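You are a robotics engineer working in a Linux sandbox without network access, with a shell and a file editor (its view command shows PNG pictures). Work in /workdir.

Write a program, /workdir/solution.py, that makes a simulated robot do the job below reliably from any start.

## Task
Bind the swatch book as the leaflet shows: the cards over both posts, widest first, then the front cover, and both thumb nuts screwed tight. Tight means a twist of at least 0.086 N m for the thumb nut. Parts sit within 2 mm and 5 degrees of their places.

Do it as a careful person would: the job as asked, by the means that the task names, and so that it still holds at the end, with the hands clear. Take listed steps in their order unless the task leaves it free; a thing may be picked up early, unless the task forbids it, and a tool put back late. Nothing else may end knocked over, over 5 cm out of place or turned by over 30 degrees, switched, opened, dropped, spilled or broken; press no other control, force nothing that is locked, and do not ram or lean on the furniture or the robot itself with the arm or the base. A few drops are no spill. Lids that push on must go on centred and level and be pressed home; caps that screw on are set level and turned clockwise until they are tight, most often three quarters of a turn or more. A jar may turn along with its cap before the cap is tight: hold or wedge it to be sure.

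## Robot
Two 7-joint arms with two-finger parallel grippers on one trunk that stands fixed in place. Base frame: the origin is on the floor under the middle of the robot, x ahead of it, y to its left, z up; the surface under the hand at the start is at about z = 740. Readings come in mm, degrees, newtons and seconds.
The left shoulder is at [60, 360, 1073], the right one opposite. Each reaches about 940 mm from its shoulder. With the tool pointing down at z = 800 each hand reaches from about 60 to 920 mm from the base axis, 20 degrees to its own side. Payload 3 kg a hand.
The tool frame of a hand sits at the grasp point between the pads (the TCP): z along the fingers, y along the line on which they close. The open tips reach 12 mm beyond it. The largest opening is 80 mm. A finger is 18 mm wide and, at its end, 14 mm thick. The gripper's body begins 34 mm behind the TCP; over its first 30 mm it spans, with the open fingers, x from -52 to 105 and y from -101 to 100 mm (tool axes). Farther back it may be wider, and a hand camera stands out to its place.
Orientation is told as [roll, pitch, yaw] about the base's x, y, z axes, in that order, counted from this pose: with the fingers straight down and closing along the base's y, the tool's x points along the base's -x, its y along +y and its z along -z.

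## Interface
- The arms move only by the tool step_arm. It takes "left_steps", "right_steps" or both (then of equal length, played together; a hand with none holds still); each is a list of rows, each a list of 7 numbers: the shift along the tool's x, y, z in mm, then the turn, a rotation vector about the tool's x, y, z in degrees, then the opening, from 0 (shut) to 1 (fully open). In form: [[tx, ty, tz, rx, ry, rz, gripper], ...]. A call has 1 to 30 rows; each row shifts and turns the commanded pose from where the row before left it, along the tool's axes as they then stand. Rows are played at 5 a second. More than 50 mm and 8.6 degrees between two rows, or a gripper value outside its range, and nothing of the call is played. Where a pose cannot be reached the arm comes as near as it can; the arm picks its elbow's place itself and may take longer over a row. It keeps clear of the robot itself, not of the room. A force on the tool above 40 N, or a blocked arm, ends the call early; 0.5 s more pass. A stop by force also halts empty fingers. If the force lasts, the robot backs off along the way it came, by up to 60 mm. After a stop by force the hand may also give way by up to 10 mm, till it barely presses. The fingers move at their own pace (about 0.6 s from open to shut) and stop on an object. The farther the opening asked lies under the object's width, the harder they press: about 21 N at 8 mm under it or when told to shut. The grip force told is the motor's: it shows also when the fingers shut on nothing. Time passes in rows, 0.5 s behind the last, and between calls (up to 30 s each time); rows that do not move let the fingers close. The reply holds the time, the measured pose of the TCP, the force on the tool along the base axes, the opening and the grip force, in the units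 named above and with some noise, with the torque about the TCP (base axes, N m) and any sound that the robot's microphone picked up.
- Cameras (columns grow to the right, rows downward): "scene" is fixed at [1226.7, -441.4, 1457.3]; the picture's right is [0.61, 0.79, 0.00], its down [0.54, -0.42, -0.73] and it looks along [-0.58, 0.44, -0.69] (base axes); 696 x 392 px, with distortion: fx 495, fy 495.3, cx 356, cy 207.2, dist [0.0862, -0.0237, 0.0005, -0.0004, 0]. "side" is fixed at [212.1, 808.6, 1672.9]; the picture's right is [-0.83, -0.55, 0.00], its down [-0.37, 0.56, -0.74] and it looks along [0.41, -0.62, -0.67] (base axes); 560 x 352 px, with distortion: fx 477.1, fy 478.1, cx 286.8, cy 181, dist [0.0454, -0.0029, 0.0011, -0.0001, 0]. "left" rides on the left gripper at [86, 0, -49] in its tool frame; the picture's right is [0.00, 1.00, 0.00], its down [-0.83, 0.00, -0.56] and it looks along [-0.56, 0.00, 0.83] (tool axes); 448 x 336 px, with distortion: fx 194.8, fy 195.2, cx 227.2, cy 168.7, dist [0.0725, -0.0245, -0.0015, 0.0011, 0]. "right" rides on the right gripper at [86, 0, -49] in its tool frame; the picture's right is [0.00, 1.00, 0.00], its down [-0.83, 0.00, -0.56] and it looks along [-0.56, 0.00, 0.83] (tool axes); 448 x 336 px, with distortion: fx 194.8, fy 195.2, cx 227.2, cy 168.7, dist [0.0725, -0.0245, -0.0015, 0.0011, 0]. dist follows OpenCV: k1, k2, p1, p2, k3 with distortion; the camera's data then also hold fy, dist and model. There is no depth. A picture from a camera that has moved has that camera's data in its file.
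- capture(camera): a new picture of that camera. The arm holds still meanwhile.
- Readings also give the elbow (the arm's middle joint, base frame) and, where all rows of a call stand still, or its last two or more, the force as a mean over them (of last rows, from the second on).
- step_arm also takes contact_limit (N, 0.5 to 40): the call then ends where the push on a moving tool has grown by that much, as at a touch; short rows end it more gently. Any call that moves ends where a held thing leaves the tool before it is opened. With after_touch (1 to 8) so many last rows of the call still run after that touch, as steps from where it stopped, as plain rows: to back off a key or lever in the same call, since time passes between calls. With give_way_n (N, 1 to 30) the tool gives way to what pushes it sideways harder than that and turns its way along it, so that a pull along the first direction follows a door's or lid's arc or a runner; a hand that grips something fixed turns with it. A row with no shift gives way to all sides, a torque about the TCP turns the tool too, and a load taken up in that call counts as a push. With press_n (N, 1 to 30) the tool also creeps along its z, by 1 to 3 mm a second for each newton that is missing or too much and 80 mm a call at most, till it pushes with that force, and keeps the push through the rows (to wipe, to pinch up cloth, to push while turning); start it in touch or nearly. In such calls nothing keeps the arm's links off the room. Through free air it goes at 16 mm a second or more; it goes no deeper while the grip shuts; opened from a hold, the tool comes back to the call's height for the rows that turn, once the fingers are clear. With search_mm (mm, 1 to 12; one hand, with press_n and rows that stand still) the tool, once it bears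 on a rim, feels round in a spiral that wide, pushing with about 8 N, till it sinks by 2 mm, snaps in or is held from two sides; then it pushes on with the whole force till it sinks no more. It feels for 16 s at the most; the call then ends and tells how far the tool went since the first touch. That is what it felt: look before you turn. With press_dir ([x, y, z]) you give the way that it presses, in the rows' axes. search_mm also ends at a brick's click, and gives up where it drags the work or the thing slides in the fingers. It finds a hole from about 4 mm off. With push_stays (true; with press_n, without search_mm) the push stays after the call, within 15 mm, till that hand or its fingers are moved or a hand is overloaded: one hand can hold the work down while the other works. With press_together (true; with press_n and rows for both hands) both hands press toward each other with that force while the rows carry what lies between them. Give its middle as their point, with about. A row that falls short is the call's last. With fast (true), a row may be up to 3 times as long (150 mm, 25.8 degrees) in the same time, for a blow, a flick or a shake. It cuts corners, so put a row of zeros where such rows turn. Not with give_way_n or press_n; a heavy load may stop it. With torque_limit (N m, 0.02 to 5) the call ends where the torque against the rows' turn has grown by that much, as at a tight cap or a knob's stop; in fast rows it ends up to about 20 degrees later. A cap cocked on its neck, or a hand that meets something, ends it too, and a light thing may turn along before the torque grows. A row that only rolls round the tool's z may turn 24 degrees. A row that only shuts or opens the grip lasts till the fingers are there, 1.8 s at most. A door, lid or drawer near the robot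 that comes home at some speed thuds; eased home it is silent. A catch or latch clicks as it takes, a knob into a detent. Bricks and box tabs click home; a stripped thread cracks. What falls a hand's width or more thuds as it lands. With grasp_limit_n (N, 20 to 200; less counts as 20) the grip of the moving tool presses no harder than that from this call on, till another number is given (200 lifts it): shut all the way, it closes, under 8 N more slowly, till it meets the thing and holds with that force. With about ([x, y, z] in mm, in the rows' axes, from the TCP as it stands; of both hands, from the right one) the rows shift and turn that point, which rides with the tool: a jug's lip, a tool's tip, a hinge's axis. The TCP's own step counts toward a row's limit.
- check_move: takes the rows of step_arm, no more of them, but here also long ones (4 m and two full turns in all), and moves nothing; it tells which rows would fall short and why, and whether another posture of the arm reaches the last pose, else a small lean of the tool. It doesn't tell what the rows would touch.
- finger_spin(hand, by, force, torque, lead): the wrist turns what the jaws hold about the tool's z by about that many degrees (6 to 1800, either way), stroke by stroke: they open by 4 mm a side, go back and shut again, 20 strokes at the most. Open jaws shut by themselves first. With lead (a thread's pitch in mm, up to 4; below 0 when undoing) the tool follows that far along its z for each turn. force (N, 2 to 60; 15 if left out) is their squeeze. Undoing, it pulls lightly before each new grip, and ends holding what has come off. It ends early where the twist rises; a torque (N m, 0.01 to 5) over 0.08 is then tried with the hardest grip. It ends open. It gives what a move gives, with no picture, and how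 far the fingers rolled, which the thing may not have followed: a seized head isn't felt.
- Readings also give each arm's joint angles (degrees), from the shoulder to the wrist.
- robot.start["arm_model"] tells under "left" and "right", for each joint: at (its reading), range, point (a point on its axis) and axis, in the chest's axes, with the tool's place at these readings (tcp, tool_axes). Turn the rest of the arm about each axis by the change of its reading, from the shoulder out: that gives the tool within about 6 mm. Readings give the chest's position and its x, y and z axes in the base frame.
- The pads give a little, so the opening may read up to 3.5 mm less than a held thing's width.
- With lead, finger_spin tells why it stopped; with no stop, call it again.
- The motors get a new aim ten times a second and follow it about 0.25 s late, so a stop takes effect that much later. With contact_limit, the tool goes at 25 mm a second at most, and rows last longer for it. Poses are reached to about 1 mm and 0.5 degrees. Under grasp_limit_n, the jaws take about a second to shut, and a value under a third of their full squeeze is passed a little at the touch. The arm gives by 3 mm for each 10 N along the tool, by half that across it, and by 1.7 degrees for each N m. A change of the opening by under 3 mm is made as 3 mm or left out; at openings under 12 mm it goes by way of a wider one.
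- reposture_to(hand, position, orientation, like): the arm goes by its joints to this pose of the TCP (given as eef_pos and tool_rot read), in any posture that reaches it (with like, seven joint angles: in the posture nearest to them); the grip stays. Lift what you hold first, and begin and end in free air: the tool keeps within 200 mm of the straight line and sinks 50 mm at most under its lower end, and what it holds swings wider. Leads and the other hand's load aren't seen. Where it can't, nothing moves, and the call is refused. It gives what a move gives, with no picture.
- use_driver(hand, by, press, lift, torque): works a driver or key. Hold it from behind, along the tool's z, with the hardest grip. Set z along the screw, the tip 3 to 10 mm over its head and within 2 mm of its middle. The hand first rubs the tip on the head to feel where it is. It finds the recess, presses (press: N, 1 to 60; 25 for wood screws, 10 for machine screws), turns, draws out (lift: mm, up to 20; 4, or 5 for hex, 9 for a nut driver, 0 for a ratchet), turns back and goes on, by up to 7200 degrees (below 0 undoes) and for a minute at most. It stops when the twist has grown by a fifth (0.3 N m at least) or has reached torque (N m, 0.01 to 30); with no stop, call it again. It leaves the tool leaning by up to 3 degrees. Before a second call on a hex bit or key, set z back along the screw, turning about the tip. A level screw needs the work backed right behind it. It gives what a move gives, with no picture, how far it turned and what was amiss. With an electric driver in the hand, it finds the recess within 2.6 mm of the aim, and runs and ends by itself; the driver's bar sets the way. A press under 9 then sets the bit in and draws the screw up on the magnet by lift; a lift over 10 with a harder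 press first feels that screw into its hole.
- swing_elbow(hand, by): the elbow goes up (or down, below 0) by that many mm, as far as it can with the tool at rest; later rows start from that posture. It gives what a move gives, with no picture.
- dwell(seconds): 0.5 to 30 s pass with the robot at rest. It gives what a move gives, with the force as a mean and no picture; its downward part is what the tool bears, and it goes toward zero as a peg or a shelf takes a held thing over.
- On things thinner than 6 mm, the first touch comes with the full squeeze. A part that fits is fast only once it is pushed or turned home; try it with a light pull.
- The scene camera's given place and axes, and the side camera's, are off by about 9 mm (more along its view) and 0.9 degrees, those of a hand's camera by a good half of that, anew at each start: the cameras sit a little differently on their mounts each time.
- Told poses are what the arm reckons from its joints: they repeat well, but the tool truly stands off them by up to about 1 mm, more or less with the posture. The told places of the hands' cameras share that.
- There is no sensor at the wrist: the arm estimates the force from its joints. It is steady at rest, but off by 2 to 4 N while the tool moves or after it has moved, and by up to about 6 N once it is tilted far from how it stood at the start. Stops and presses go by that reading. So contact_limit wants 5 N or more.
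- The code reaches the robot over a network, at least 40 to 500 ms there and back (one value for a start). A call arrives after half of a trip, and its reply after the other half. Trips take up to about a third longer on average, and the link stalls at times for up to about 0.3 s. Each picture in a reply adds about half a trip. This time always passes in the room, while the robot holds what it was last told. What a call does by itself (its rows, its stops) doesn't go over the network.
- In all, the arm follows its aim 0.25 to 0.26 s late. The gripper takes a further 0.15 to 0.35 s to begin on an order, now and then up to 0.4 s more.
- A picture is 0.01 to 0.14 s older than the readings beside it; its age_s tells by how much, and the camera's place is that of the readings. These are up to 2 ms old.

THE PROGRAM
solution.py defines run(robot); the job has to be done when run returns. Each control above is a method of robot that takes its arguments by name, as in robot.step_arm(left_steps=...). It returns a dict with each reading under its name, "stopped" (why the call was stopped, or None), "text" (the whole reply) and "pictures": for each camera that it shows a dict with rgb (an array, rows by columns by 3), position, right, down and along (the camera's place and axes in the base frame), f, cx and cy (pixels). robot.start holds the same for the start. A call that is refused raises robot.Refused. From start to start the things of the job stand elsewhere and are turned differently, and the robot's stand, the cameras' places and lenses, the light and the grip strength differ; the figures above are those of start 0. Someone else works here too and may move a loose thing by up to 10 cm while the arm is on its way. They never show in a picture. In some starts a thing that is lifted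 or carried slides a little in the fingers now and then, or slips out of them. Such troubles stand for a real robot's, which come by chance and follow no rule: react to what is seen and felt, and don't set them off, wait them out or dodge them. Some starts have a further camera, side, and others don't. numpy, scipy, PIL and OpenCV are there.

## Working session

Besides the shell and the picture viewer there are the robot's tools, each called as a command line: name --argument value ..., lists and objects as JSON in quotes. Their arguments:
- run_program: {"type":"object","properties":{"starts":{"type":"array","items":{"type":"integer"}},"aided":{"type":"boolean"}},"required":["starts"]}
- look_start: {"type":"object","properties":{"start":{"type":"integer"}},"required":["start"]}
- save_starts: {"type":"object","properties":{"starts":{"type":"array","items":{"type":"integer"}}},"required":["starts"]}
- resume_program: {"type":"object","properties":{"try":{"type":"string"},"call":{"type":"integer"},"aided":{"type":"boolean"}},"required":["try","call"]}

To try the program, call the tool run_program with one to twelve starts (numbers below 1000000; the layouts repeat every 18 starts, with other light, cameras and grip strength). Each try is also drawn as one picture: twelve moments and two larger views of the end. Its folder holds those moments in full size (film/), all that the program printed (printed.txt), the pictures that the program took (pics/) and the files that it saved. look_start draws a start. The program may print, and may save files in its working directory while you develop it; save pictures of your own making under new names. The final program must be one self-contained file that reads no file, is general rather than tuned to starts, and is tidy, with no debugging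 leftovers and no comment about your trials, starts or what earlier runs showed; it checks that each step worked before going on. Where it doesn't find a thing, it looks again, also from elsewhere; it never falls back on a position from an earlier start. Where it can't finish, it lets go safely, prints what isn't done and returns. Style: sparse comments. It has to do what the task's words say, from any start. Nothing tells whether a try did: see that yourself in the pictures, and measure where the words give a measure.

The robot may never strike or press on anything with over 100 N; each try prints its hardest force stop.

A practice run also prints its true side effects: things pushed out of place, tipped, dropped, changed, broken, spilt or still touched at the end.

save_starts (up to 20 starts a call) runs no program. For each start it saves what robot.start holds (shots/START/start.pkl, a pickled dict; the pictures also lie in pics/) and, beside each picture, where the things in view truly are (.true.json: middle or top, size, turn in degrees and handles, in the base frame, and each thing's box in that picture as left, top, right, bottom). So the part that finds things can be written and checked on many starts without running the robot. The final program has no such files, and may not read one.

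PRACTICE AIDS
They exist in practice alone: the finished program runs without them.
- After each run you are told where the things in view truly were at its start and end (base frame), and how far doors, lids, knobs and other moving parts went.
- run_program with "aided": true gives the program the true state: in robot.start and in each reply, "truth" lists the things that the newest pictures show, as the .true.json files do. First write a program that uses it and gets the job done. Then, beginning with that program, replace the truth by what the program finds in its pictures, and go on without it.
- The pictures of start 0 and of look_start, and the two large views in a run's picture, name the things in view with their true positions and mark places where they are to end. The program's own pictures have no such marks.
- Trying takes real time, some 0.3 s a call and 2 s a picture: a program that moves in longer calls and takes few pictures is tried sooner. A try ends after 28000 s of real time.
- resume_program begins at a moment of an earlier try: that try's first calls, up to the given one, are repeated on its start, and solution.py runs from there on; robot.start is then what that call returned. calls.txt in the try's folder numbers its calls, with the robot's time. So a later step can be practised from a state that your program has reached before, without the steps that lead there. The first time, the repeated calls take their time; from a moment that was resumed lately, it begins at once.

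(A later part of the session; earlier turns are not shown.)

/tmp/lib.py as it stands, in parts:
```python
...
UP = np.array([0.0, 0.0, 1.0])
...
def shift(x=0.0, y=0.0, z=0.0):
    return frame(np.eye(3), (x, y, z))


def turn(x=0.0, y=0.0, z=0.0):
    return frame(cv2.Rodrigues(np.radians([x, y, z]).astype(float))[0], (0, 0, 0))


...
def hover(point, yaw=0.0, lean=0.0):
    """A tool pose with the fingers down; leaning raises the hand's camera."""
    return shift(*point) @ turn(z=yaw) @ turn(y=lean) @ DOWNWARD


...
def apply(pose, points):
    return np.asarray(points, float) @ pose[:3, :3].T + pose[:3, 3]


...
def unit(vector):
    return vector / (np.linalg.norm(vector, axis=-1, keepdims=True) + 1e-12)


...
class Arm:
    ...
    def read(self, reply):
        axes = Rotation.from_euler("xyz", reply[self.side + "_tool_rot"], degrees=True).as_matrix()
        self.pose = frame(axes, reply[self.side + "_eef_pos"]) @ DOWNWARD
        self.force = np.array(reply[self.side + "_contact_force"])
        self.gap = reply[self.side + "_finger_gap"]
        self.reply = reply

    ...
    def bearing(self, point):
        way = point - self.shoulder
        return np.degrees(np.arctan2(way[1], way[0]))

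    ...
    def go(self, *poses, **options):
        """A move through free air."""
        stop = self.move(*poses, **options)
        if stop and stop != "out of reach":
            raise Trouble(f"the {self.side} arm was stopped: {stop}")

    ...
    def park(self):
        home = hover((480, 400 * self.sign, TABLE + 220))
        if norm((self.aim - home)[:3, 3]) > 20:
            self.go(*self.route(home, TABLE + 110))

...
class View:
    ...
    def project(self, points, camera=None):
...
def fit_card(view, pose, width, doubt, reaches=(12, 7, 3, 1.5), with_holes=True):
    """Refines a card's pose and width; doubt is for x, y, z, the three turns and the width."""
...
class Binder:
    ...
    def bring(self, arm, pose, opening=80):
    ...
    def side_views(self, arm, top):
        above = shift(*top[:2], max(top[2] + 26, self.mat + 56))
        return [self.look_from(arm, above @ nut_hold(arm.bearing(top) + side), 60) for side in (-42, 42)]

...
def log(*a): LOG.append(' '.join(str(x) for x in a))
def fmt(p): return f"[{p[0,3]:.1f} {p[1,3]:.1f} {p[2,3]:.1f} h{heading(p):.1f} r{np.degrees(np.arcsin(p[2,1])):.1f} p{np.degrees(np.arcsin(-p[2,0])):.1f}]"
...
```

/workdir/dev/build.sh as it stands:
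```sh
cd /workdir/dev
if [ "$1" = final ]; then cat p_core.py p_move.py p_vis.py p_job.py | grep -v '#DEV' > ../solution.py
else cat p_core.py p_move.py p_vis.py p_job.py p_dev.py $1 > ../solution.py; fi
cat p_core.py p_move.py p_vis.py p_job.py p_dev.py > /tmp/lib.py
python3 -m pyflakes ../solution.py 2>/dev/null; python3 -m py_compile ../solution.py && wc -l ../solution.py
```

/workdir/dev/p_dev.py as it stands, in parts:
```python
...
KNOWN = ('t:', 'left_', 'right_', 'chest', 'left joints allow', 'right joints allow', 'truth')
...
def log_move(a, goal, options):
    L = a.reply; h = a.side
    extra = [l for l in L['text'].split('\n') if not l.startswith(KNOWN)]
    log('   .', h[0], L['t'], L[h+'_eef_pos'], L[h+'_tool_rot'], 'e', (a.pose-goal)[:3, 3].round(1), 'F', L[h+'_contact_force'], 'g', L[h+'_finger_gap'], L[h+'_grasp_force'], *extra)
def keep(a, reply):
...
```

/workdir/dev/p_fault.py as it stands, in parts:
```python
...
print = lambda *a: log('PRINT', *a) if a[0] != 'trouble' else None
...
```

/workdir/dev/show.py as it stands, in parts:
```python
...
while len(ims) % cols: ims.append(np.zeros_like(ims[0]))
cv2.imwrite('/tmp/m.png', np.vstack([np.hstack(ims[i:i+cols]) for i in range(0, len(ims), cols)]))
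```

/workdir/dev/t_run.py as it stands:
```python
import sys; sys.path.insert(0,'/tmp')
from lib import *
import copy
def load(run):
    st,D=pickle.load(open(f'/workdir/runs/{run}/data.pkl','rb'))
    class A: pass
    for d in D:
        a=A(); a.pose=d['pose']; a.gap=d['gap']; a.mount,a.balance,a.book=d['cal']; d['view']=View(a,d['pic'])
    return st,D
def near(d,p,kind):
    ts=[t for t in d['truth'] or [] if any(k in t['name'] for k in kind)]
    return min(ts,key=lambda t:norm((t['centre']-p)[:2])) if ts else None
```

run_program --starts '[32,34,45,43]' --aided true

```text
start 32: the program ran to its end; ended at 784 s after 380 calls; force stops 0; side effects: none; picture: runs/020_start32/film.png
truly, at the start (base frame, mm): purple swatch card middle [760.0, -155.0, 755.0], turned 0.0 degrees; orange swatch card middle [665.0, 345.0, 755.0], turned -90.0 degrees; green swatch card middle [855.0, 345.0, 755.0], turned -90.0 degrees; yellow swatch card middle [760.0, -245.0, 755.0], turned 0.0 degrees; red swatch card middle [760.0, -65.0, 755.0], turned 0.0 degrees; front cover middle [760.0, 345.0, 755.0], turned -90.0 degrees; thumb nut middle [671.0, 125.0, 752.0], turned -122.0 degrees; thumb nut middle [683.0, 62.0, 752.0], turned -16.0 degrees; swatch project board middle [760.0, 95.0, 747.0], turned -90.0 degrees; back cover middle [790.0, 95.0, 761.0], turned -90.0 degrees
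truly, at the end (base frame, mm): purple swatch card middle [794.0, 95.0, 751.0], turned -90.0 degrees; orange swatch card middle [796.0, 94.0, 754.0], turned -90.0 degrees; green swatch card middle [798.0, 94.0, 757.0], turned -90.0 degrees; yellow swatch card middle [801.0, 94.0, 760.0], turned -90.0 degrees; red swatch card middle [804.0, 94.0, 763.0], turned -90.0 degrees; front cover middle [806.0, 95.0, 766.0], turned -91.0 degrees; thumb nut middle [758.0, 141.0, 758.0], turned -121.0 degrees; thumb nut middle [751.0, 109.0, 756.0], turned -17.0 degrees

start 34: the program ran to its end; ended at 1207 s after 556 calls; force stops 0; side effects: none; picture: runs/020_start34/film.png
truly, at the start (base frame, mm): purple swatch card middle [710.0, -205.0, 755.0], turned 0.0 degrees; orange swatch card middle [615.0, 295.0, 755.0], turned -90.0 degrees; green swatch card middle [805.0, 295.0, 755.0], turned -90.0 degrees; yellow swatch card middle [710.0, -295.0, 755.0], turned 0.0 degrees; red swatch card middle [710.0, -115.0, 755.0], turned 0.0 degrees; front cover middle [710.0, 295.0, 755.0], turned -90.0 degrees; thumb nut middle [625.0, 92.0, 752.0], turned -90.0 degrees; thumb nut middle [625.0, -2.0, 752.0], turned -90.0 degrees; swatch project board middle [710.0, 45.0, 747.0], turned -90.0 degrees; back cover middle [740.0, 45.0, 761.0], turned -90.0 degrees; swatch book leaflet middle [992.0, 31.0, 873.0], turned -94.0 degrees
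truly, at the end (base frame, mm): purple swatch card middle [744.0, 45.0, 751.0], turned -90.0 degrees; orange swatch card middle [747.0, 46.0, 754.0], turned -90.0 degrees; green swatch card middle [749.0, 46.0, 757.0], turned -90.0 degrees; yellow swatch card middle [752.0, 46.0, 760.0], turned -90.0 degrees; red swatch card middle [754.0, 45.0, 763.0], turned -90.0 degrees; front cover middle [757.0, 45.0, 766.0], turned -90.0 degrees; thumb nut middle [715.0, 101.0, 760.0], turned -80.0 degrees; thumb nut middle [780.0, 101.0, 759.0], turned -91.0 degrees

start 45: the program ran to its end; ended at 1583 s after 812 calls; force stops 0; side effects: none; picture: runs/020_start45/film.png
truly, at the start (base frame, mm): purple swatch card middle [760.0, -305.0, 755.0], turned 0.0 degrees; orange swatch card middle [665.0, 195.0, 755.0], turned -90.0 degrees; green swatch card middle [855.0, 195.0, 755.0], turned -90.0 degrees; yellow swatch card middle [760.0, -395.0, 755.0], turned 0.0 degrees; red swatch card middle [760.0, -215.0, 755.0], turned 0.0 degrees; front cover middle [760.0, 195.0, 755.0], turned -90.0 degrees; thumb nut middle [675.0, -8.0, 752.0], turned -90.0 degrees; thumb nut middle [678.0, -71.0, 752.0], turned 41.0 degrees; swatch project board middle [760.0, -55.0, 747.0], turned -90.0 degrees; back cover middle [790.0, -55.0, 761.0], turned -90.0 degrees
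truly, at the end (base frame, mm): purple swatch card middle [793.0, -56.0, 751.0], turned -90.0 degrees; orange swatch card middle [796.0, -55.0, 754.0], turned -90.0 degrees; green swatch card middle [798.0, -55.0, 757.0], turned -90.0 degrees; yellow swatch card middle [801.0, -55.0, 760.0], turned -90.0 degrees; red swatch card middle [803.0, -56.0, 763.0], turned -90.0 degrees; front cover middle [806.0, -56.0, 766.0], turned -90.0 degrees; thumb nut middle [757.0, -8.0, 760.0], turned -91.0 degrees; thumb nut middle [810.0, -4.0, 778.0], turned -70.0 degrees

start 43: the program ran to its end; ended at 1248 s after 623 calls; force stops 0; side effects: none; picture: runs/020_start43/film.png
truly, at the start (base frame, mm): purple swatch card middle [710.0, -155.0, 755.0], turned 0.0 degrees; orange swatch card middle [615.0, 345.0, 755.0], turned -90.0 degrees; green swatch card middle [805.0, 345.0, 755.0], turned -90.0 degrees; yellow swatch card middle [710.0, -245.0, 755.0], turned 0.0 degrees; red swatch card middle [710.0, -65.0, 755.0], turned 0.0 degrees; front cover middle [710.0, 345.0, 755.0], turned -90.0 degrees; thumb nut middle [625.0, 142.0, 752.0], turned -90.0 degrees; thumb nut middle [608.0, 56.0, 752.0], turned -13.0 degrees; swatch project board middle [710.0, 95.0, 747.0], turned -90.0 degrees; back cover middle [740.0, 95.0, 761.0], turned -90.0 degrees
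truly, at the end (base frame, mm): purple swatch card middle [743.0, 95.0, 751.0], turned -90.0 degrees; orange swatch card middle [746.0, 95.0, 754.0], turned -90.0 degrees; green swatch card middle [748.0, 95.0, 757.0], turned -90.0 degrees; yellow swatch card middle [750.0, 96.0, 760.0], turned -90.0 degrees; red swatch card middle [753.0, 94.0, 763.0], turned -90.0 degrees; front cover middle [756.0, 95.0, 766.0], turned -89.0 degrees; thumb nut middle [754.0, 178.0, 759.0], turned 1.0 degrees; thumb nut middle [749.0, 146.0, 777.0], turned -16.0 degrees; swatch project board middle [710.0, 95.0, 747.0], turned -90.0 degrees
```

```bash
cd /workdir; for r in runs/020_*; do echo $r; grep -E '^(TROUBLE|drag|PROBE|PRINT|book)' $r/log.txt | sed 's/TROUBLE //' | cut -c1-90 | head -40; done
```

```text
runs/020_start32
INJECTED [([747.0, -71.0, 758.0], 47.0, 0)]
INJECTED [([682.0, 316.0, 754.0], -90.0, 14)]
drag [681.9 315.2 754.9 h-90.2 r-13.8 p-0.3] -> [669.9 315.3 756.9 h-90.2 r-0.0 p-0.0] -5.
INJECTED [([807.0, 136.0, 775.0], -88.0, 13)]
INJECTED [([763.0, -214.0, 755.0], 104.0, 0)]
INJECTED [([707.0, 54.0, 756.0], 111.0, 16)]
INJECTED [([784.0, 220.0, 762.0], -90.0, 5)]
INJECTED [([758.0, 139.0, 758.0], -121.0, 13)]
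INJECTED [([751.0, 109.0, 756.0], -17.0, 2)]
something is in the way of the fingers
something is in the way of the fingers
something is in the way of the fingers
something is in the way of the fingers
PRINT Not done: the first thumb nut, the second thumb nut (something is in the way of the 
runs/020_start34
INJECTED [([711.0, -180.0, 753.0], -8.0, 8)]
drag [711.0 -178.8 754.2 h-8.3 r-8.6 p-1.0] -> [708.0 -198.6 756.3 h-8.3 r0.0 p-0.0] -4.7 
INJECTED [([693.0, 144.0, 751.0], -90.0, 8)]
INJECTED [([785.0, 201.0, 754.0], -90.0, 2)]
INJECTED [([734.0, 5.0, 760.0], -84.0, 0)]
INJECTED [([675.0, -4.0, 749.0], 106.0, 6)]
drag [674.3 -3.7 750.4 h106.1 r-5.2 p-0.2] -> [671.0 7.8 751.4 h106.1 r-4.2 p0.8] 1.6 left
INJECTED [([750.0, 73.0, 773.0], -90.0, 24)]
drag [749.1 72.2 773.7 h-90.0 r23.4 p0.4] -> [757.1 72.2 776.4 h-90.0 r0.0 p6.4] -5.1 left
drag [752.7 72.4 773.5 h-86.4 r26.9 p-0.5] -> [760.7 72.9 776.4 h-86.4 r0.0 p6.4] -5.1 lef
INJECTED [([746.0, 99.0, 774.0], -90.0, 0)]
INJECTED [([709.0, 60.0, 758.0], -91.0, 18)]
no loose nut was found within reach
the right arm was stopped: stopped in row 17 (right hand): the arm was blocked; the comman
the right arm was stopped: stopped in row 4 (right hand): the arm was blocked; the command
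no loose nut was found within reach
PRINT Not done: the first thumb nut, the second thumb nut (no loose nut was found within r
runs/020_start43
INJECTED [([711.0, -84.0, 758.0], 53.0, 2)]
INJECTED [([653.0, 274.0, 747.0], -90.0, 0)]
INJECTED [([791.0, 285.0, 754.0], -90.0, 17)]
drag [790.1 284.4 754.9 h-90.4 r16.4 p-0.3] -> [802.1 284.4 756.1 h-90.4 r-0.0 p5.4] -5.0 
INJECTED [([736.0, 38.0, 760.0], -80.0, 0)]
INJECTED [([707.0, 25.0, 755.0], 106.0, 21)]
drag [705.7 24.7 755.5 h106.5 r-20.9 p0.1] -> [687.5 86.1 755.8 h106.5 r-8.4 p3.1] 9.9 rig
INJECTED [([742.0, 166.0, 766.0], -93.0, 0)]
INJECTED [([680.0, 150.0, 752.0], -87.0, 0)]
INJECTED [([697.0, 129.0, 756.0], -28.0, 180)]
book 1.4177113315590988 0.11804650876247536
no loose nut was found within reach
no loose nut was found within reach
no loose nut was found within reach
no loose nut was found within reach
PRINT Not done: the first thumb nut, the second thumb nut (no loose nut was found within r
runs/020_start45
INJECTED [([762.0, -266.0, 757.0], -14.0, 2)]
INJECTED [([729.0, 73.0, 754.0], -90.0, 6)]
the right arm was stopped: stopped in row 5 (right hand): the held thing left the tool; th
INJECTED [([804.0, -28.0, 772.0], -88.0, 12)]
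INJECTED [([780.0, -195.0, 758.0], -52.0, 7)]
INJECTED [([778.0, -152.0, 755.0], -37.0, 22)]
drag [777.9 -152.0 755.2 h-37.6 r22.7 p-0.2] -> [806.4 -174.0 759.5 h-37.6 r-2.5 p7.4] -1.
drag [806.5 -176.8 754.0 h-36.1 r16.7 p0.1] -> [829.1 -193.2 753.8 h-36.1 r-8.1 p1.6] -2.5
INJECTED [([785.0, 96.0, 753.0], -90.0, 8)]
book 6.364192432056985 -2.0538124668773605
book 3.9691571515562742 1.8572260693451739
drag [777.2 194.4 753.8 h-92.0 r-18.4 p-0.3] -> [774.7 122.5 755.5 h-92.0 r-0.0 p4.9] -2.8
drag [783.8 118.6 752.6 h-90.4 r-16.4 p-0.6] -> [767.8 118.8 755.5 h-90.4 r0.0 p4.9] -4.8 
it did not go over the posts
INJECTED [([681.0, -7.0, 752.0], -90.0, 0)]
INJECTED [([754.0, -6.0, 760.0], -90.0, 92)]
the left arm was stopped: stopped in row 4 (left hand): the held thing left the tool; the 
PROBE loose False None
no loose nut was found within reach
no loose nut was found within reach
no loose nut was found within reach
no loose nut was found within reach
no loose nut was found within reach
no loose nut was found within reach
PRINT Not done: the second thumb nut (no loose nut was found within reach).
```

```bash
cd /workdir; grep -v '^   \.' runs/020_start32/log.txt | sed -n '/INJECTED \[(\[751/,$p' | grep -v '^#' | head -16 | cut -c1-110; grep -B2 -m2 'in the way' runs/020_start32/log.txt | cut -c1-150; echo; grep -v '^   \.' runs/020_start34/log.txt | sed -n '/INJECTED \[(\[709/,$p' | head -24 | cut -c1-110;  grep -B1 'arm was blocked' runs/020_start34/log.txt | grep '^   \.' | cut -c1-130
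```

```text
TROUBLE INJECTED [([751.0, 109.0, 756.0], -17.0, 2)]
== fasten_nut (0,)
nut [811.1  145.58 782.82] 0.07
post [810.04 145.75 776.  ] [809.74 145.8  775.98] 0.54
plan nut 82.1 left [-0.8 0.0 4.1 h-0.9 r0.0 p-16.0]
nut [750.89 107.73 762.74] 0.71
plan nut 25.5 left [-0.8 -0.2 4.1 h14.1 r0.0 p-16.0]
TROUBLE something is in the way of the fingers
== fasten_nut (0,)
nut [812.87 144.11 781.47] 0.07
post [810.04 145.75 776.  ] [809.34 145.71 775.96] 0.62
plan nut 138.7 left [-0.7 -0.4 4.1 h29.0 r0.0 p-16.0]
nut [758.48 138.69 764.18] 0.44
plan nut 109.7 left [-0.7 0.4 4.1 h-31.0 r0.0 p-16.0]
nut [750.57 107.57 762.67] 0.74
plan nut 78.8 left [-0.6 0.6 4.1 h-46.0 r0.0 p-16.0]
   . l 648.6 [750.0, 107.1, 784.5] [-0.3, -16.0, 14.4] e [-0.1 -0.4 -0.3] F [1.3, -0.4, -0.3] g 32.0 0.1
   . l 650.7 [750.9, 106.0, 773.3] [-0.2, -16.4, 14.4] e [ 0.8 -1.5  6.5] F [0.9, -0.3, 1.1] g 32.0 0.0 stopped in row 7 (left hand): the force on the
TROUBLE something is in the way of the fingers
--
   . l 693.6 [750.1, 108.0, 784.6] [-0.3, -16.0, -45.8] e [ 0.1 -0.2 -0.2] F [1.8, -0.8, 0.0] g 32.0 0.1
   . l 695.9 [750.5, 108.8, 770.7] [0.1, -16.2, -45.7] e [0.5 0.6 3.9] F [0.2, -1.6, 1.0] g 32.0 0.1 stopped in row 8 (left hand): the force on the to
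TROUBLE something is in the way of the fingers

TROUBLE INJECTED [([709.0, 60.0, 758.0], -91.0, 18)]
== fasten_nut (0,)
# 84 side_views
# 85 side_views
nut [752.39  99.42 782.84] 0.16
post [760.44  97.52 775.99] [762.52  95.88 773.26] 0.46
plan nut 141.6 left [-0.8 -0.1 4.1 h9.4 r0.0 p-16.0]
# 86 look_down
# 87 side_views
# 88 side_views
nut [709.89  59.69 763.65] 0.53
plan nut 216.9 left [-0.4 0.0 3.3 h-5.6 r0.0 p-8.0]
# 89 look_down
# 90 side_views
# 91 side_views
nut [709.96  59.66 763.7 ] 0.61
plan nut 24.6 left [-0.8 -0.1 4.1 h9.4 r0.0 p-16.0]
# 92 held_nut
nut [763.14  95.71 801.99] 0.38
# 93 held_nut
nut [762.44  96.61 792.34] 0.38
# 94 held_nut
nut [767.42  98.8  789.26] 0.5
# 95 side_views
   . r 1047.5 [490.1, -378.6, 955.2] [-0.6, -0.3, 3.5] e [10.1 21.4 -4.8] F [1.1, -2.0, -1.0] g 59.9 0.1 the right forearm leant o
   . r 1049.5 [483.2, -392.9, 957.1] [-0.3, -0.2, 1.4] e [ 3.2  7.1 -2.9] F [0.8, -2.2, -0.1] g 59.9 0.0 the right forearm leant o
```

```bash
cd /workdir; grep -v '^   \.' runs/020_start43/log.txt | sed -n '/INJECTED \[(\[697/,$p' | head -44 | cut -c1-70 | paste - - ; grep -v '^   \.' runs/020_start45/log.txt | sed -n '/INJECTED \[(\[754/,$p' | head -14 | cut -c1-70 | paste - -
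```

```text
TROUBLE INJECTED [([697.0, 129.0, 756.0], -28.0, 180)]	== fasten_nut (0,)
# 73 side_views	# 74 side_views
nut [762.46 154.07 783.52] 0.08	post [759.45 146.86 776.  ] [759.34 147.38 775.51] 0.67
plan nut 216.7 left [-0.4 0.1 3.3 h-16.9 r0.0 p-8.0]	# 75 look_down
# 76 side_views	# 77 side_views
nut [696.75 128.96 761.39] 0.75	plan nut 17.8 left [0.0 0.0 2.2 h-1.9 r0.0 p-0.0]
# 78 held_nut	nut [759.05 147.16 803.32] 0.72
# 79 held_nut	nut [760.05 147.74 787.08] 0.72
# 80 held_nut	nut [762.95 147.87 786.88] 0.81
# 81 side_views	# 82 side_views
nut [760.77 148.08 781.51] 0.38	post [759.45 146.86 776.  ] [754.21 144.03 777.11] 0.5
# 83 look_down	refind 1.08 ('[756.4 95.2 766.7 h-90.6 r2.9 p-1.4]', 32.0, 1.0)
# 84 look_down	refind 1.11 ('[756.6 94.7 767.1 h-90.2 r-0.4 p0.1]', 32.0, 0.99)
book 1.4177113315590988 0.11804650876247536	plan nut 17.4 left [0.0 0.0 2.2 h-16.9 r0.0 p-0.0]
# 85 look_down	# 86 side_views
# 87 side_views	nut [607.53  55.79 758.08] 0.92
plan nut 17.4 left [0.0 0.0 2.2 h-16.9 r0.0 p-0.0]	# 88 held_nut
nut [759.62 147.67 803.29] 0.64	# 89 held_nut
nut [759.13 147.36 797.92] 0.44	# 90 held_nut
nut [758.34 143.46 789.78] 0.65	# 91 side_views
# 92 side_views	nut [752.37 147.56 782.2 ] 0.33
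post [759.45 146.86 776.  ] [761.12 143.31 772.51] 0.44	# 93 overview
TROUBLE INJECTED [([754.0, -6.0, 760.0], -90.0, 92)]	== fasten_nut (0,)
# 116 side_views	# 117 side_views
nut [818.8   -0.07 775.9 ] 0.14	post [812.65  -5.04 776.  ] [810.34  -3.38 775.43] 0.72
plan nut 142.4 right [-0.8 0.1 4.1 h-4.6 r0.0 p-16.0]	# 118 look_down
# 119 side_views	# 120 side_views
nut [753.75  -5.37 765.49] 0.42	plan nut 19.7 left [-0.8 0.2 4.1 h-10.8 r0.0 p-16.0]
# 121 look_down	# 122 side_views
```

```bash
cd /workdir/dev; cat > zoom.py <<'EOF'
from t_run import *
# cols run:idx,idx[@x,y,z]  -> crops round the truth nut nearest the tool
cols=int(sys.argv[1]); ims=[]
for a in sys.argv[2:]:
    r,ids=a.split(':'); st,D=load(r)
    for i in map(int,ids.split(',')):
        d=D[i]; t=near(d,d['pose'][:3,3],['nut']); c=np.array(t['centre'],float) if t else d['pose'][:3,3]
        u,v=d['view'].project(c); M=np.array([[3.,0,150-3*u],[0,3,150-3*v]])
        im=cv2.warpAffine(np.ascontiguousarray(d['pic']['rgb'][...,::-1]),M,(300,300),flags=cv2.INTER_CUBIC)
        cv2.putText(im,f'{r[9:]}:{i} {d["tag"]}',(3,14),0,.45,(255,0,255),1)
        if t: cv2.putText(im,f'{c.astype(int).tolist()} tilt {t["tilt"]}',(3,292),0,.45,(255,0,255),1)
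        ims.append(im)
while len(ims)%cols: ims.append(np.zeros_like(ims[0]))
cv2.imwrite('/tmp/m.png',np.vstack([np.hstack(ims[i:i+cols]) for i in range(0,len(ims),cols)]))
EOF
python3 zoom.py 5 020_start43:75,76,77,78,79,81,82,86,87,88 020_start45:118,119,120,122,123 020_start34:90,91,92,93,94
```

```text
(no output)
```

View /tmp/m.png

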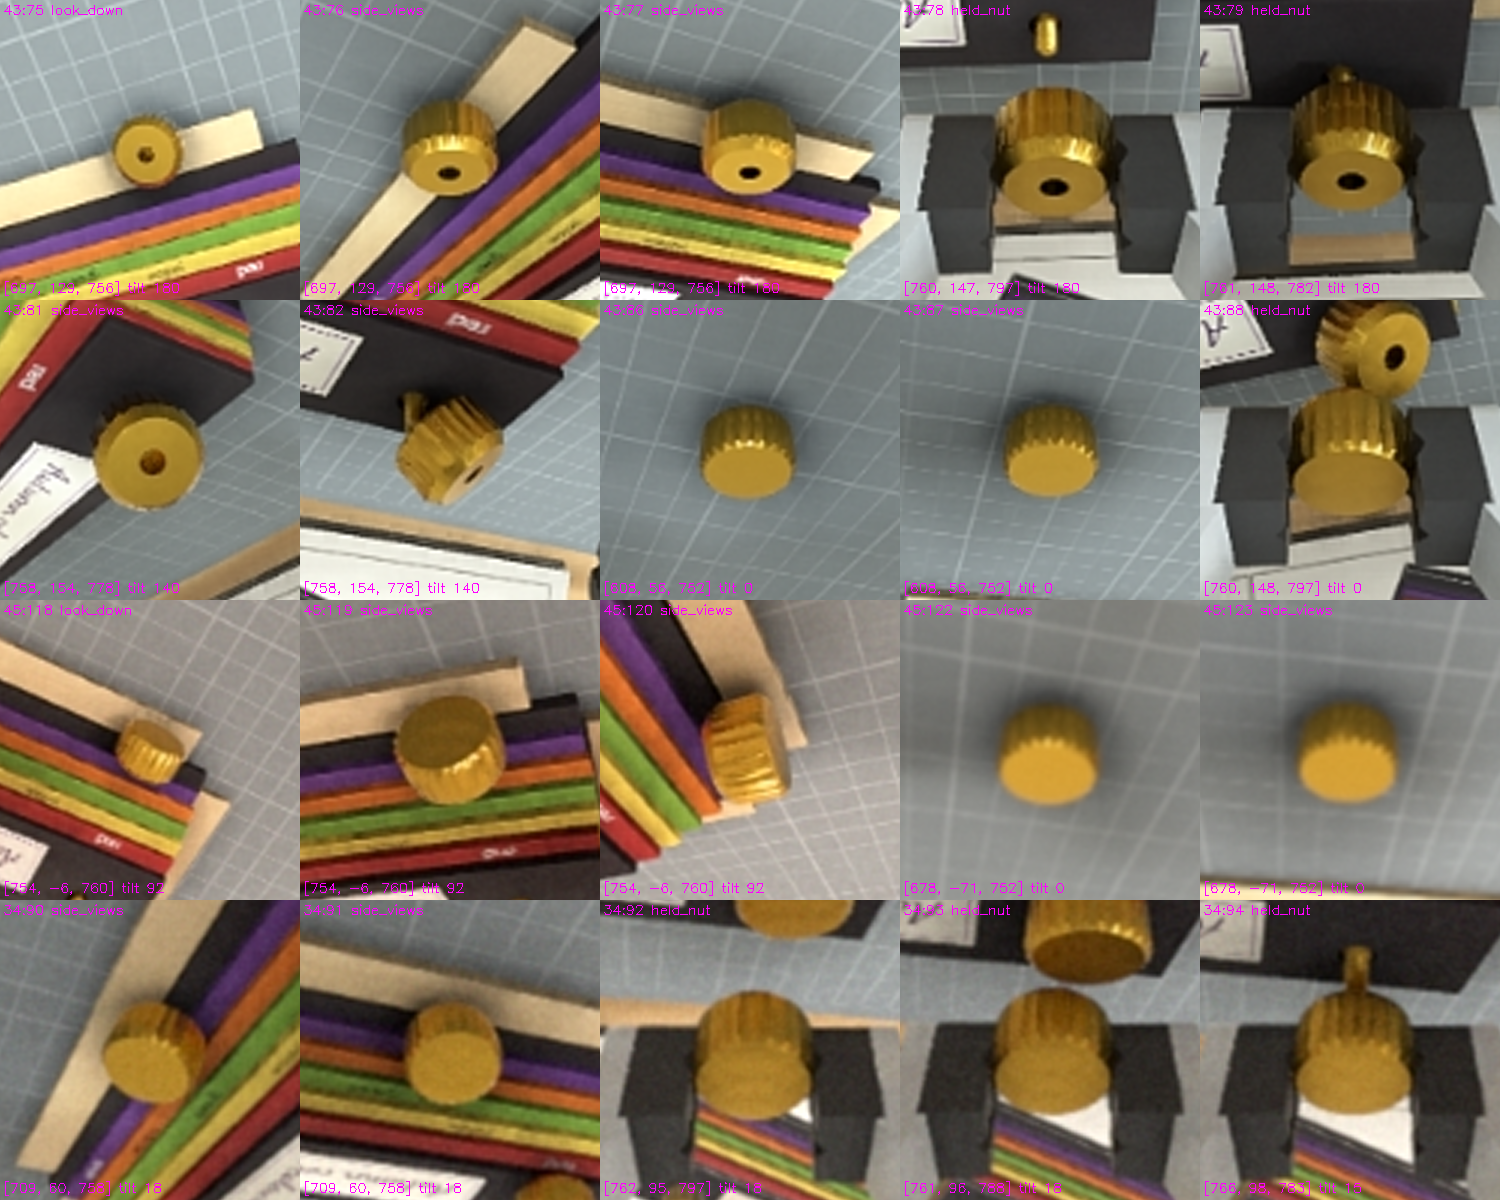

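```bash
cd /workdir; L=$(grep -n -m1 'forearm leant' runs/020_start34/log.txt | cut -d: -f1); sed -n "$((L-12)),$((L-1))p" runs/020_start34/log.txt | cut -c1-110; sed -n "${L}p" runs/020_start34/log.txt | cut -c1-330; grep -l -E 'leant|touch' runs/0*/log.txt; grep -v '^   \.' runs/020_start45/log.txt | sed -n '/INJECTED \[(\[785/,/INJECTED \[(\[681/p' | grep -v '^#' | head -32 | cut -c1-120
```

```text
   . l 1026.2 [782.9, 99.3, 807.0] [0.0, -16.4, 22.6] e [ 0.3 -1.3  0.9] F [1.2, -0.7, -2.5] g 59.9 0.0
# 133 side_views
nut [780.94 101.36 763.66] 0.38
plan nut 84.5 right [-0.8 -0.0 4.1 h3.2 r0.0 p-16.0]
   . l 1030.0 [478.9, 397.9, 958.9] [0.1, -0.5, 0.1] e [-1.1 -2.1 -1.1] F [0.4, -0.2, -2.9] g 59.9 0.1
   . r 1034.3 [678.0, 75.9, 856.4] [0.0, 12.0, 35.4] e [-0.  -0.2  0.4] F [1.4, -1.2, -0.3] g 79.9 0.0
# 134 look_down
   . r 1038.6 [764.4, 88.9, 806.5] [0.0, -16.0, -9.3] e [-0.4 -0.4  0.4] F [0.5, -2.9, -0.6] g 59.9 0.1
# 135 side_views
   . r 1042.5 [765.7, 87.8, 805.7] [-0.2, -15.9, 74.6] e [ 0.4 -0.6 -0.4] F [0.9, -2.1, -0.4] g 59.9 0.2
# 136 side_views
nut [782.98 101.44 765.58] 0.28
   . r 1047.5 [490.1, -378.6, 955.2] [-0.6, -0.3, 3.5] e [10.1 21.4 -4.8] F [1.1, -2.0, -1.0] g 59.9 0.1 the right forearm leant on something, up to 33 N stops so far: 1 stopped in row 17 (right hand): the arm was blocked; the commanded pose is now the measured one
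runs/011_start3/log.txt
runs/012_start3/log.txt
runs/013_start1/log.txt
runs/014_start20/log.txt
runs/014_start23/log.txt
runs/020_start34/log.txt
runs/020_start43/log.txt
TROUBLE INJECTED [([785.0, 96.0, 753.0], -90.0, 8)]
== bind_card (32,)
refind 1.2 ('[784.5 95.7 756.0 h-91.0 r-9.1 p-1.8]', 32.0, 1.0)
plan 16.8 left (14, 180, 24, 30, np.float64(9.054849742149031)) [ 5.38 10.42] 1.3
refind 1.19 ('[784.5 96.5 754.8 h-90.2 r-8.5 p-0.8]', 32.0, 0.99)
plan 14.2 left (14, 180, 24, 20, np.float64(8.484174719438295)) [ 5.44 10.16] 1.3
threaded? [[-21.2, 151.9, -16.7], [-21.1, 152.0, -15.3]]
held 0.85 [784.7 95.8 794.2 h-90.6 r-7.6 p0.6] slid [0.7 0.1 -0.0 h-0.1 r0.9 p1.4]
held 0.95 [805.9 -55.4 793.1 h-90.1 r4.2 p0.4] slid [0.3 -0.1 -0.0 h0.1 r0.6 p0.3]
held 0.96 [805.8 -55.3 778.0 h-90.1 r3.6 p0.2] slid [-0.1 -0.0 0.1 h0.0 r-0.1 p-0.1]
threaded? [[0.0, 0.2, 0.9], [0.4, 0.2, 0.5]]
held 0.96 [805.9 -55.3 793.0 h-90.1 r3.7 p0.2] slid [0.1 0.0 -0.1 h0.0 r0.1 p0.0]
held 0.92 [805.7 -55.4 777.6 h-90.1 r3.3 p0.1] slid [-0.2 0.0 0.2 h-0.0 r-0.5 p-0.1]
threaded? [[-0.1, 0.0, 0.4], [0.2, 0.0, 0.2]]
held 0.96 [805.9 -55.6 792.6 h-90.1 r3.7 p0.1] slid [0.1 0.0 -0.2 h0.0 r0.4 p-0.0]
held 0.94 [807.0 -55.4 778.1 h-90.0 r3.7 p0.1] slid [0.0 -0.0 0.1 h0.1 r-0.0 p0.0]
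threaded? [[1.1, 0.0, 1.0], [1.6, 0.0, 0.8]]
held 0.95 [806.9 -55.3 792.6 h-90.0 r3.7 p0.1] slid [-0.0 0.0 -0.1 h-0.0 r0.1 p-0.0]
held 0.94 [804.1 -55.9 777.8 h-90.0 r3.3 p0.0] slid [-0.1 0.0 0.2 h0.0 r-0.4 p-0.1]
threaded? [[-1.7, -0.4, 0.5], [-1.3, -0.4, 0.5]]
held 0.96 [804.0 -55.9 792.6 h-90.0 r3.5 p0.0] slid [0.1 -0.0 -0.1 h0.0 r0.2 p0.0]
held 0.95 [805.0 -53.7 778.1 h-89.9 r3.5 p0.1] slid [0.0 -0.0 0.2 h0.1 r-0.0 p0.1]
threaded? [[-0.9, 1.7, 0.9], [-0.3, 1.7, 0.7]]
held 0.96 [805.3 -53.7 792.5 h-89.9 r3.3 p0.0] slid [0.0 0.0 -0.1 h-0.0 r-0.2 p-0.1]
held 0.89 [805.1 -56.0 777.5 h-90.0 r3.1 p-0.2] slid [-0.2 0.0 0.0 h-0.0 r-0.2 p-0.2]
threaded? [[-0.8, -0.5, 0.0], [-0.3, -0.5, 0.4]]
held 0.96 [805.3 -56.5 792.5 h-90.4 r3.6 p-0.1] slid [0.2 -0.0 -0.1 h0.1 r0.4 p0.2]
refind 1.25 ('[804.5 -56.8 763.3 h-90.7 r-0.3 p-0.6]', 38.0, 1.0)
refind 1.12 ('[808.7 -57.2 761.6 h-92.3 r-2.7 p-1.9]', 38.0, 1.0)
book 6.364192432056985 -2.0538124668773605
plan 15.9 left (14, 180, 30, 38, 4.5) [6.72 9.23] 2.2
refind 1.28 ('[760.8 196.1 756.7 h-90.2 r-0.0 p-0.1]', 32.0, 0.98)
```

```bash
cd /workdir; grep -c 'leant' runs/0*/log.txt | grep -v ':0'; ls runs/020_start34/film | head -20 | tr '\n' ' '; cat > dev/t_follow.py <<'EOF'
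from t_run import *
import re
for run,w,z in [('020_start45',38,765),('019_start38',38,765),('020_start43',32,768)]:
    st,D=load(run); L=[l for l in open(f'/workdir/runs/{run}/log.txt') if not l.startswith('   .')]
    for n,l in enumerate(L):
        if l.startswith('book'):
            for i in [int(x.split()[1]) for x in L[n-4:n] if x.startswith('#')]:
                t=[t for t in D[i]['truth'] if abs(t['size'][1]-w)<1 and t['size'][0]==150][0]
                p,_,sh=fit_card(D[i]['view'],shift(t['centre'][0]+3,t['centre'][1]-2,z)@turn(z=t['yaw']+2),w,(10,10,.02,.02,.02,10,.02))
                print(run,i,t['centre'],t['yaw'],fmt(p),round(sh,2))
EOF
cd dev; python3 t_follow.py
```

```text
runs/020_start34/log.txt:2
00_0s.png 01_43s.png 02_83s.png 03_143s.png 04_202s.png 05_286s.png 06_394s.png 07_545s.png 08_710s.png 09_885s.png 10_1039s.png 11_1207s.png 020_start45 75 [803.0, -55.0, 763.0] -90.0 [803.4 -56.3 765.0 h-90.3 r-0.0 p0.0] 0.95
020_start45 76 [803.0, -55.0, 763.0] -90.0 [803.3 -55.9 765.0 h-90.3 r-0.0 p0.0] 0.95
020_start45 92 [803.0, -56.0, 763.0] -90.0 [803.8 -56.8 765.0 h-90.3 r-0.0 p0.0] 0.94
020_start45 93 [803.0, -56.0, 763.0] -90.0 [804.2 -56.4 765.0 h-90.3 r-0.0 p0.0] 0.94
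019_start38 115 [756.0, -138.0, 763.0] -91.0 [756.5 -138.1 765.0 h-91.1 r-0.0 p0.0] 0.97
019_start38 116 [756.0, -138.0, 763.0] -91.0 [756.6 -138.2 765.0 h-91.1 r-0.0 p-0.0] 0.98
020_start43 83 [757.0, 95.0, 766.0] -90.0 [756.1 94.6 768.0 h-90.1 r-0.0 p0.0] 0.81
020_start43 84 [757.0, 95.0, 766.0] -90.0 [756.1 94.5 768.0 h-90.3 r-0.0 p0.0] 0.73
```

View /workdir/runs/020_start34/film.png

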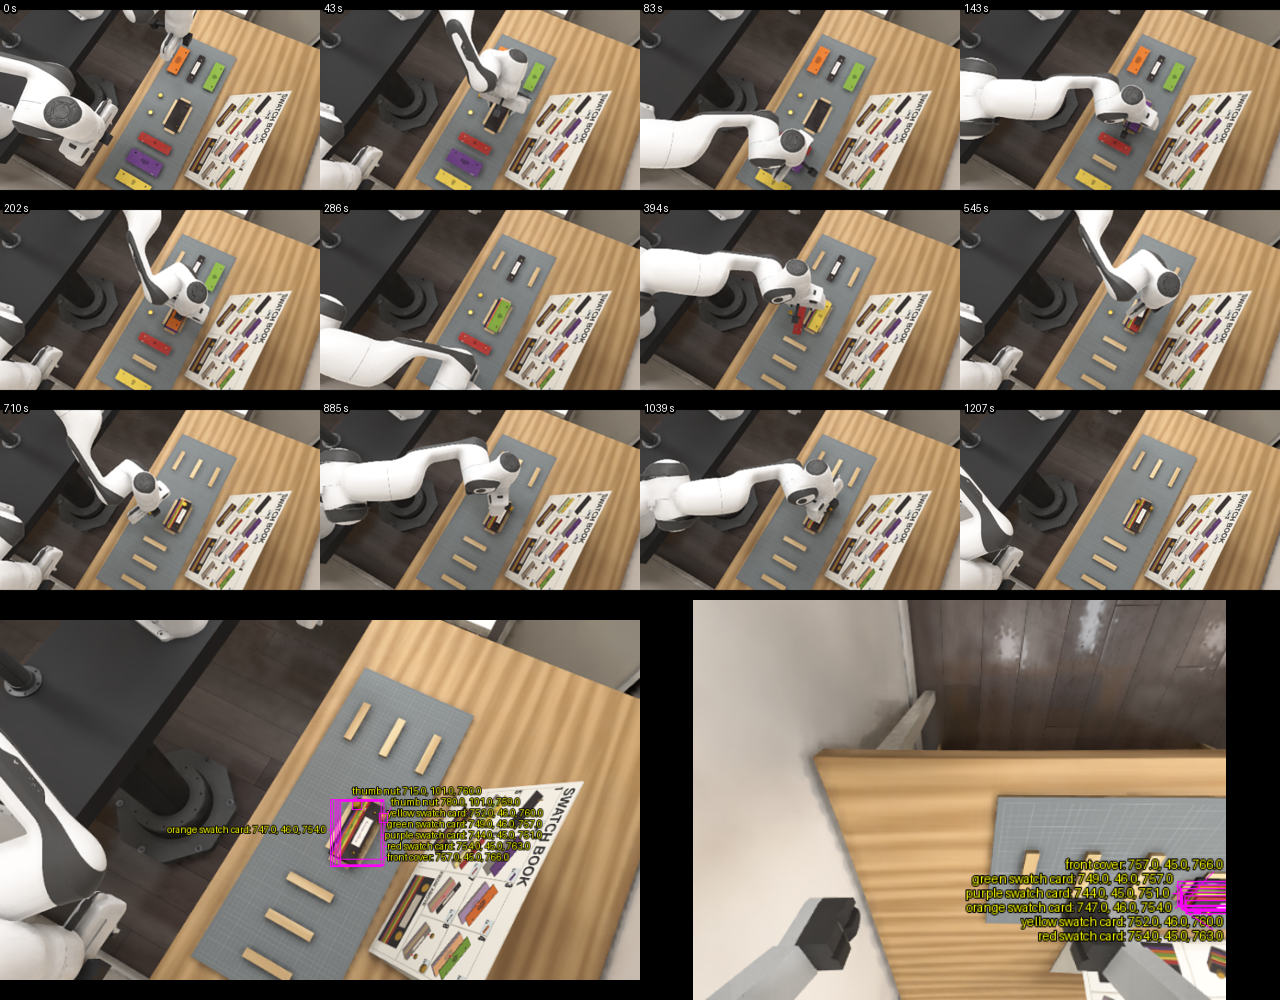

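```bash
cd /workdir
sed -i "s/'g', L\[h+'_finger_gap'\], L\[h+'_grasp_force'\], \*extra)/'g', L[h+'_finger_gap'], L[h+'_grasp_force'], 'E', np.round(L[h+'_elbow']).astype(int).tolist(), *extra)/" dev/p_dev.py
cat > dev/x_elbow.py <<'EOF'
def run(robot):
    B = Binder(robot)
    for arm in B.arms:
        def off():
            e = np.array(arm.reply[arm.side + '_elbow'])
            return round(float((e - arm.shoulder) @ unit(np.cross(UP, apply(arm.pose, (0, 0, -arm.hand_length)) - arm.shoulder)))), e.round().tolist()
        out = [off()]
        for k in range(5):
            B.side_views(arm, np.array([760, -40 * arm.sign, 900.])) if k == 0 else [B.bring(arm, hover((760, -40 * arm.sign, 830), arm.bearing(np.array([760, -40 * arm.sign, 830])) + y, -16)) for y in (-42, 42)]
            a = off(); arm.park(); out.append((a[0], off()))
        print(arm.side, out)
        for by in (300, 300):
            try:
                arm.read(robot.swing_elbow(hand=arm.side, by=by)); print(off(), (arm.pose - arm.aim)[:3, 3], arm.reply['t'], [l for l in arm.reply['text'].split('\n') if not l.startswith(KNOWN)])
            except robot.Refused as e: print('refused', e)
        arm.go(shift(30) @ arm.aim); print(off(), (arm.pose - arm.aim)[:3, 3])
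EOF
sh dev/build.sh x_elbow.py
```

```text
1285 ../solution.py
```

run_program --starts '[34]' --aided true

```text
start 34: the program crashed; ended at 119 s after 36 calls; force stops 0; side effects: none; picture: runs/021_start34/film.png
truly, at the start (base frame, mm): purple swatch card middle [710.0, -205.0, 755.0], turned 0.0 degrees; orange swatch card middle [615.0, 295.0, 755.0], turned -90.0 degrees; green swatch card middle [805.0, 295.0, 755.0], turned -90.0 degrees; yellow swatch card middle [710.0, -295.0, 755.0], turned 0.0 degrees; red swatch card middle [710.0, -115.0, 755.0], turned 0.0 degrees; front cover middle [710.0, 295.0, 755.0], turned -90.0 degrees; thumb nut middle [625.0, 92.0, 752.0], turned -90.0 degrees; thumb nut middle [625.0, -2.0, 752.0], turned -90.0 degrees; swatch project board middle [710.0, 45.0, 747.0], turned -90.0 degrees; back cover middle [740.0, 45.0, 761.0], turned -90.0 degrees; swatch book leaflet middle [992.0, 31.0, 873.0], turned -94.0 degrees
truly, at the end (base frame, mm): purple swatch card middle [710.0, -205.0, 755.0], turned 0.0 degrees; orange swatch card middle [615.0, 295.0, 755.0], turned -90.0 degrees; green swatch card middle [805.0, 295.0, 755.0], turned -90.0 degrees; yellow swatch card middle [710.0, -295.0, 755.0], turned 0.0 degrees; red swatch card middle [710.0, -115.0, 755.0], turned 0.0 degrees; front cover middle [710.0, 295.0, 755.0], turned -90.0 degrees; thumb nut middle [625.0, 92.0, 752.0], turned -90.0 degrees; thumb nut middle [625.0, -2.0, 752.0], turned -90.0 degrees
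left [(5, [200.0, 333.0, 1367.0]), (-6, (18, [75.0, 379.0, 1399.0])), (-35, (48, [72.0, 409.0, 1396.0])), (-60, (89, [69.0, 450.0, 1387.0])), (-79, (-103, [86.0, 259.0, 1382.0])), (-88, (-126, [89.0, 236.0, 1374.0]))]
(-76, [82.0, 286.0, 1390.0]) [-1.7 -0.6  1.1] 65.3 ['left hand out of reach, approached as far as the arm can: row 1']
(-52, [80.0, 309.0, 1395.0]) [-1.7 -0.8  1.1] 66.4 ['left hand out of reach, approached as far as the arm can: row 1']
(-35, [105.0, 329.0, 1395.0]) [-1.6 -0.3  1.4]
Traceback (most recent call last):
  File "solution.py", line 1279, in run
    a = off(); arm.park(); out.append((a[0], off()))
               ~~~~~~~~^^
  File "solution.py", line 219, in park
    self.go(*self.route(home, TABLE + 110))
    ~~~~~~~^^^^^^^^^^^^^^^^^^^^^^^^^^^^^^^^
  File "solution.py", line 203, in go
    raise Trouble(f"the {self.side} arm was stopped: {stop}")
<run_path>.Trouble: the right arm was stopped: stopped in row 16 (right hand): the arm was blocked; the commanded pose is now the measured one
```

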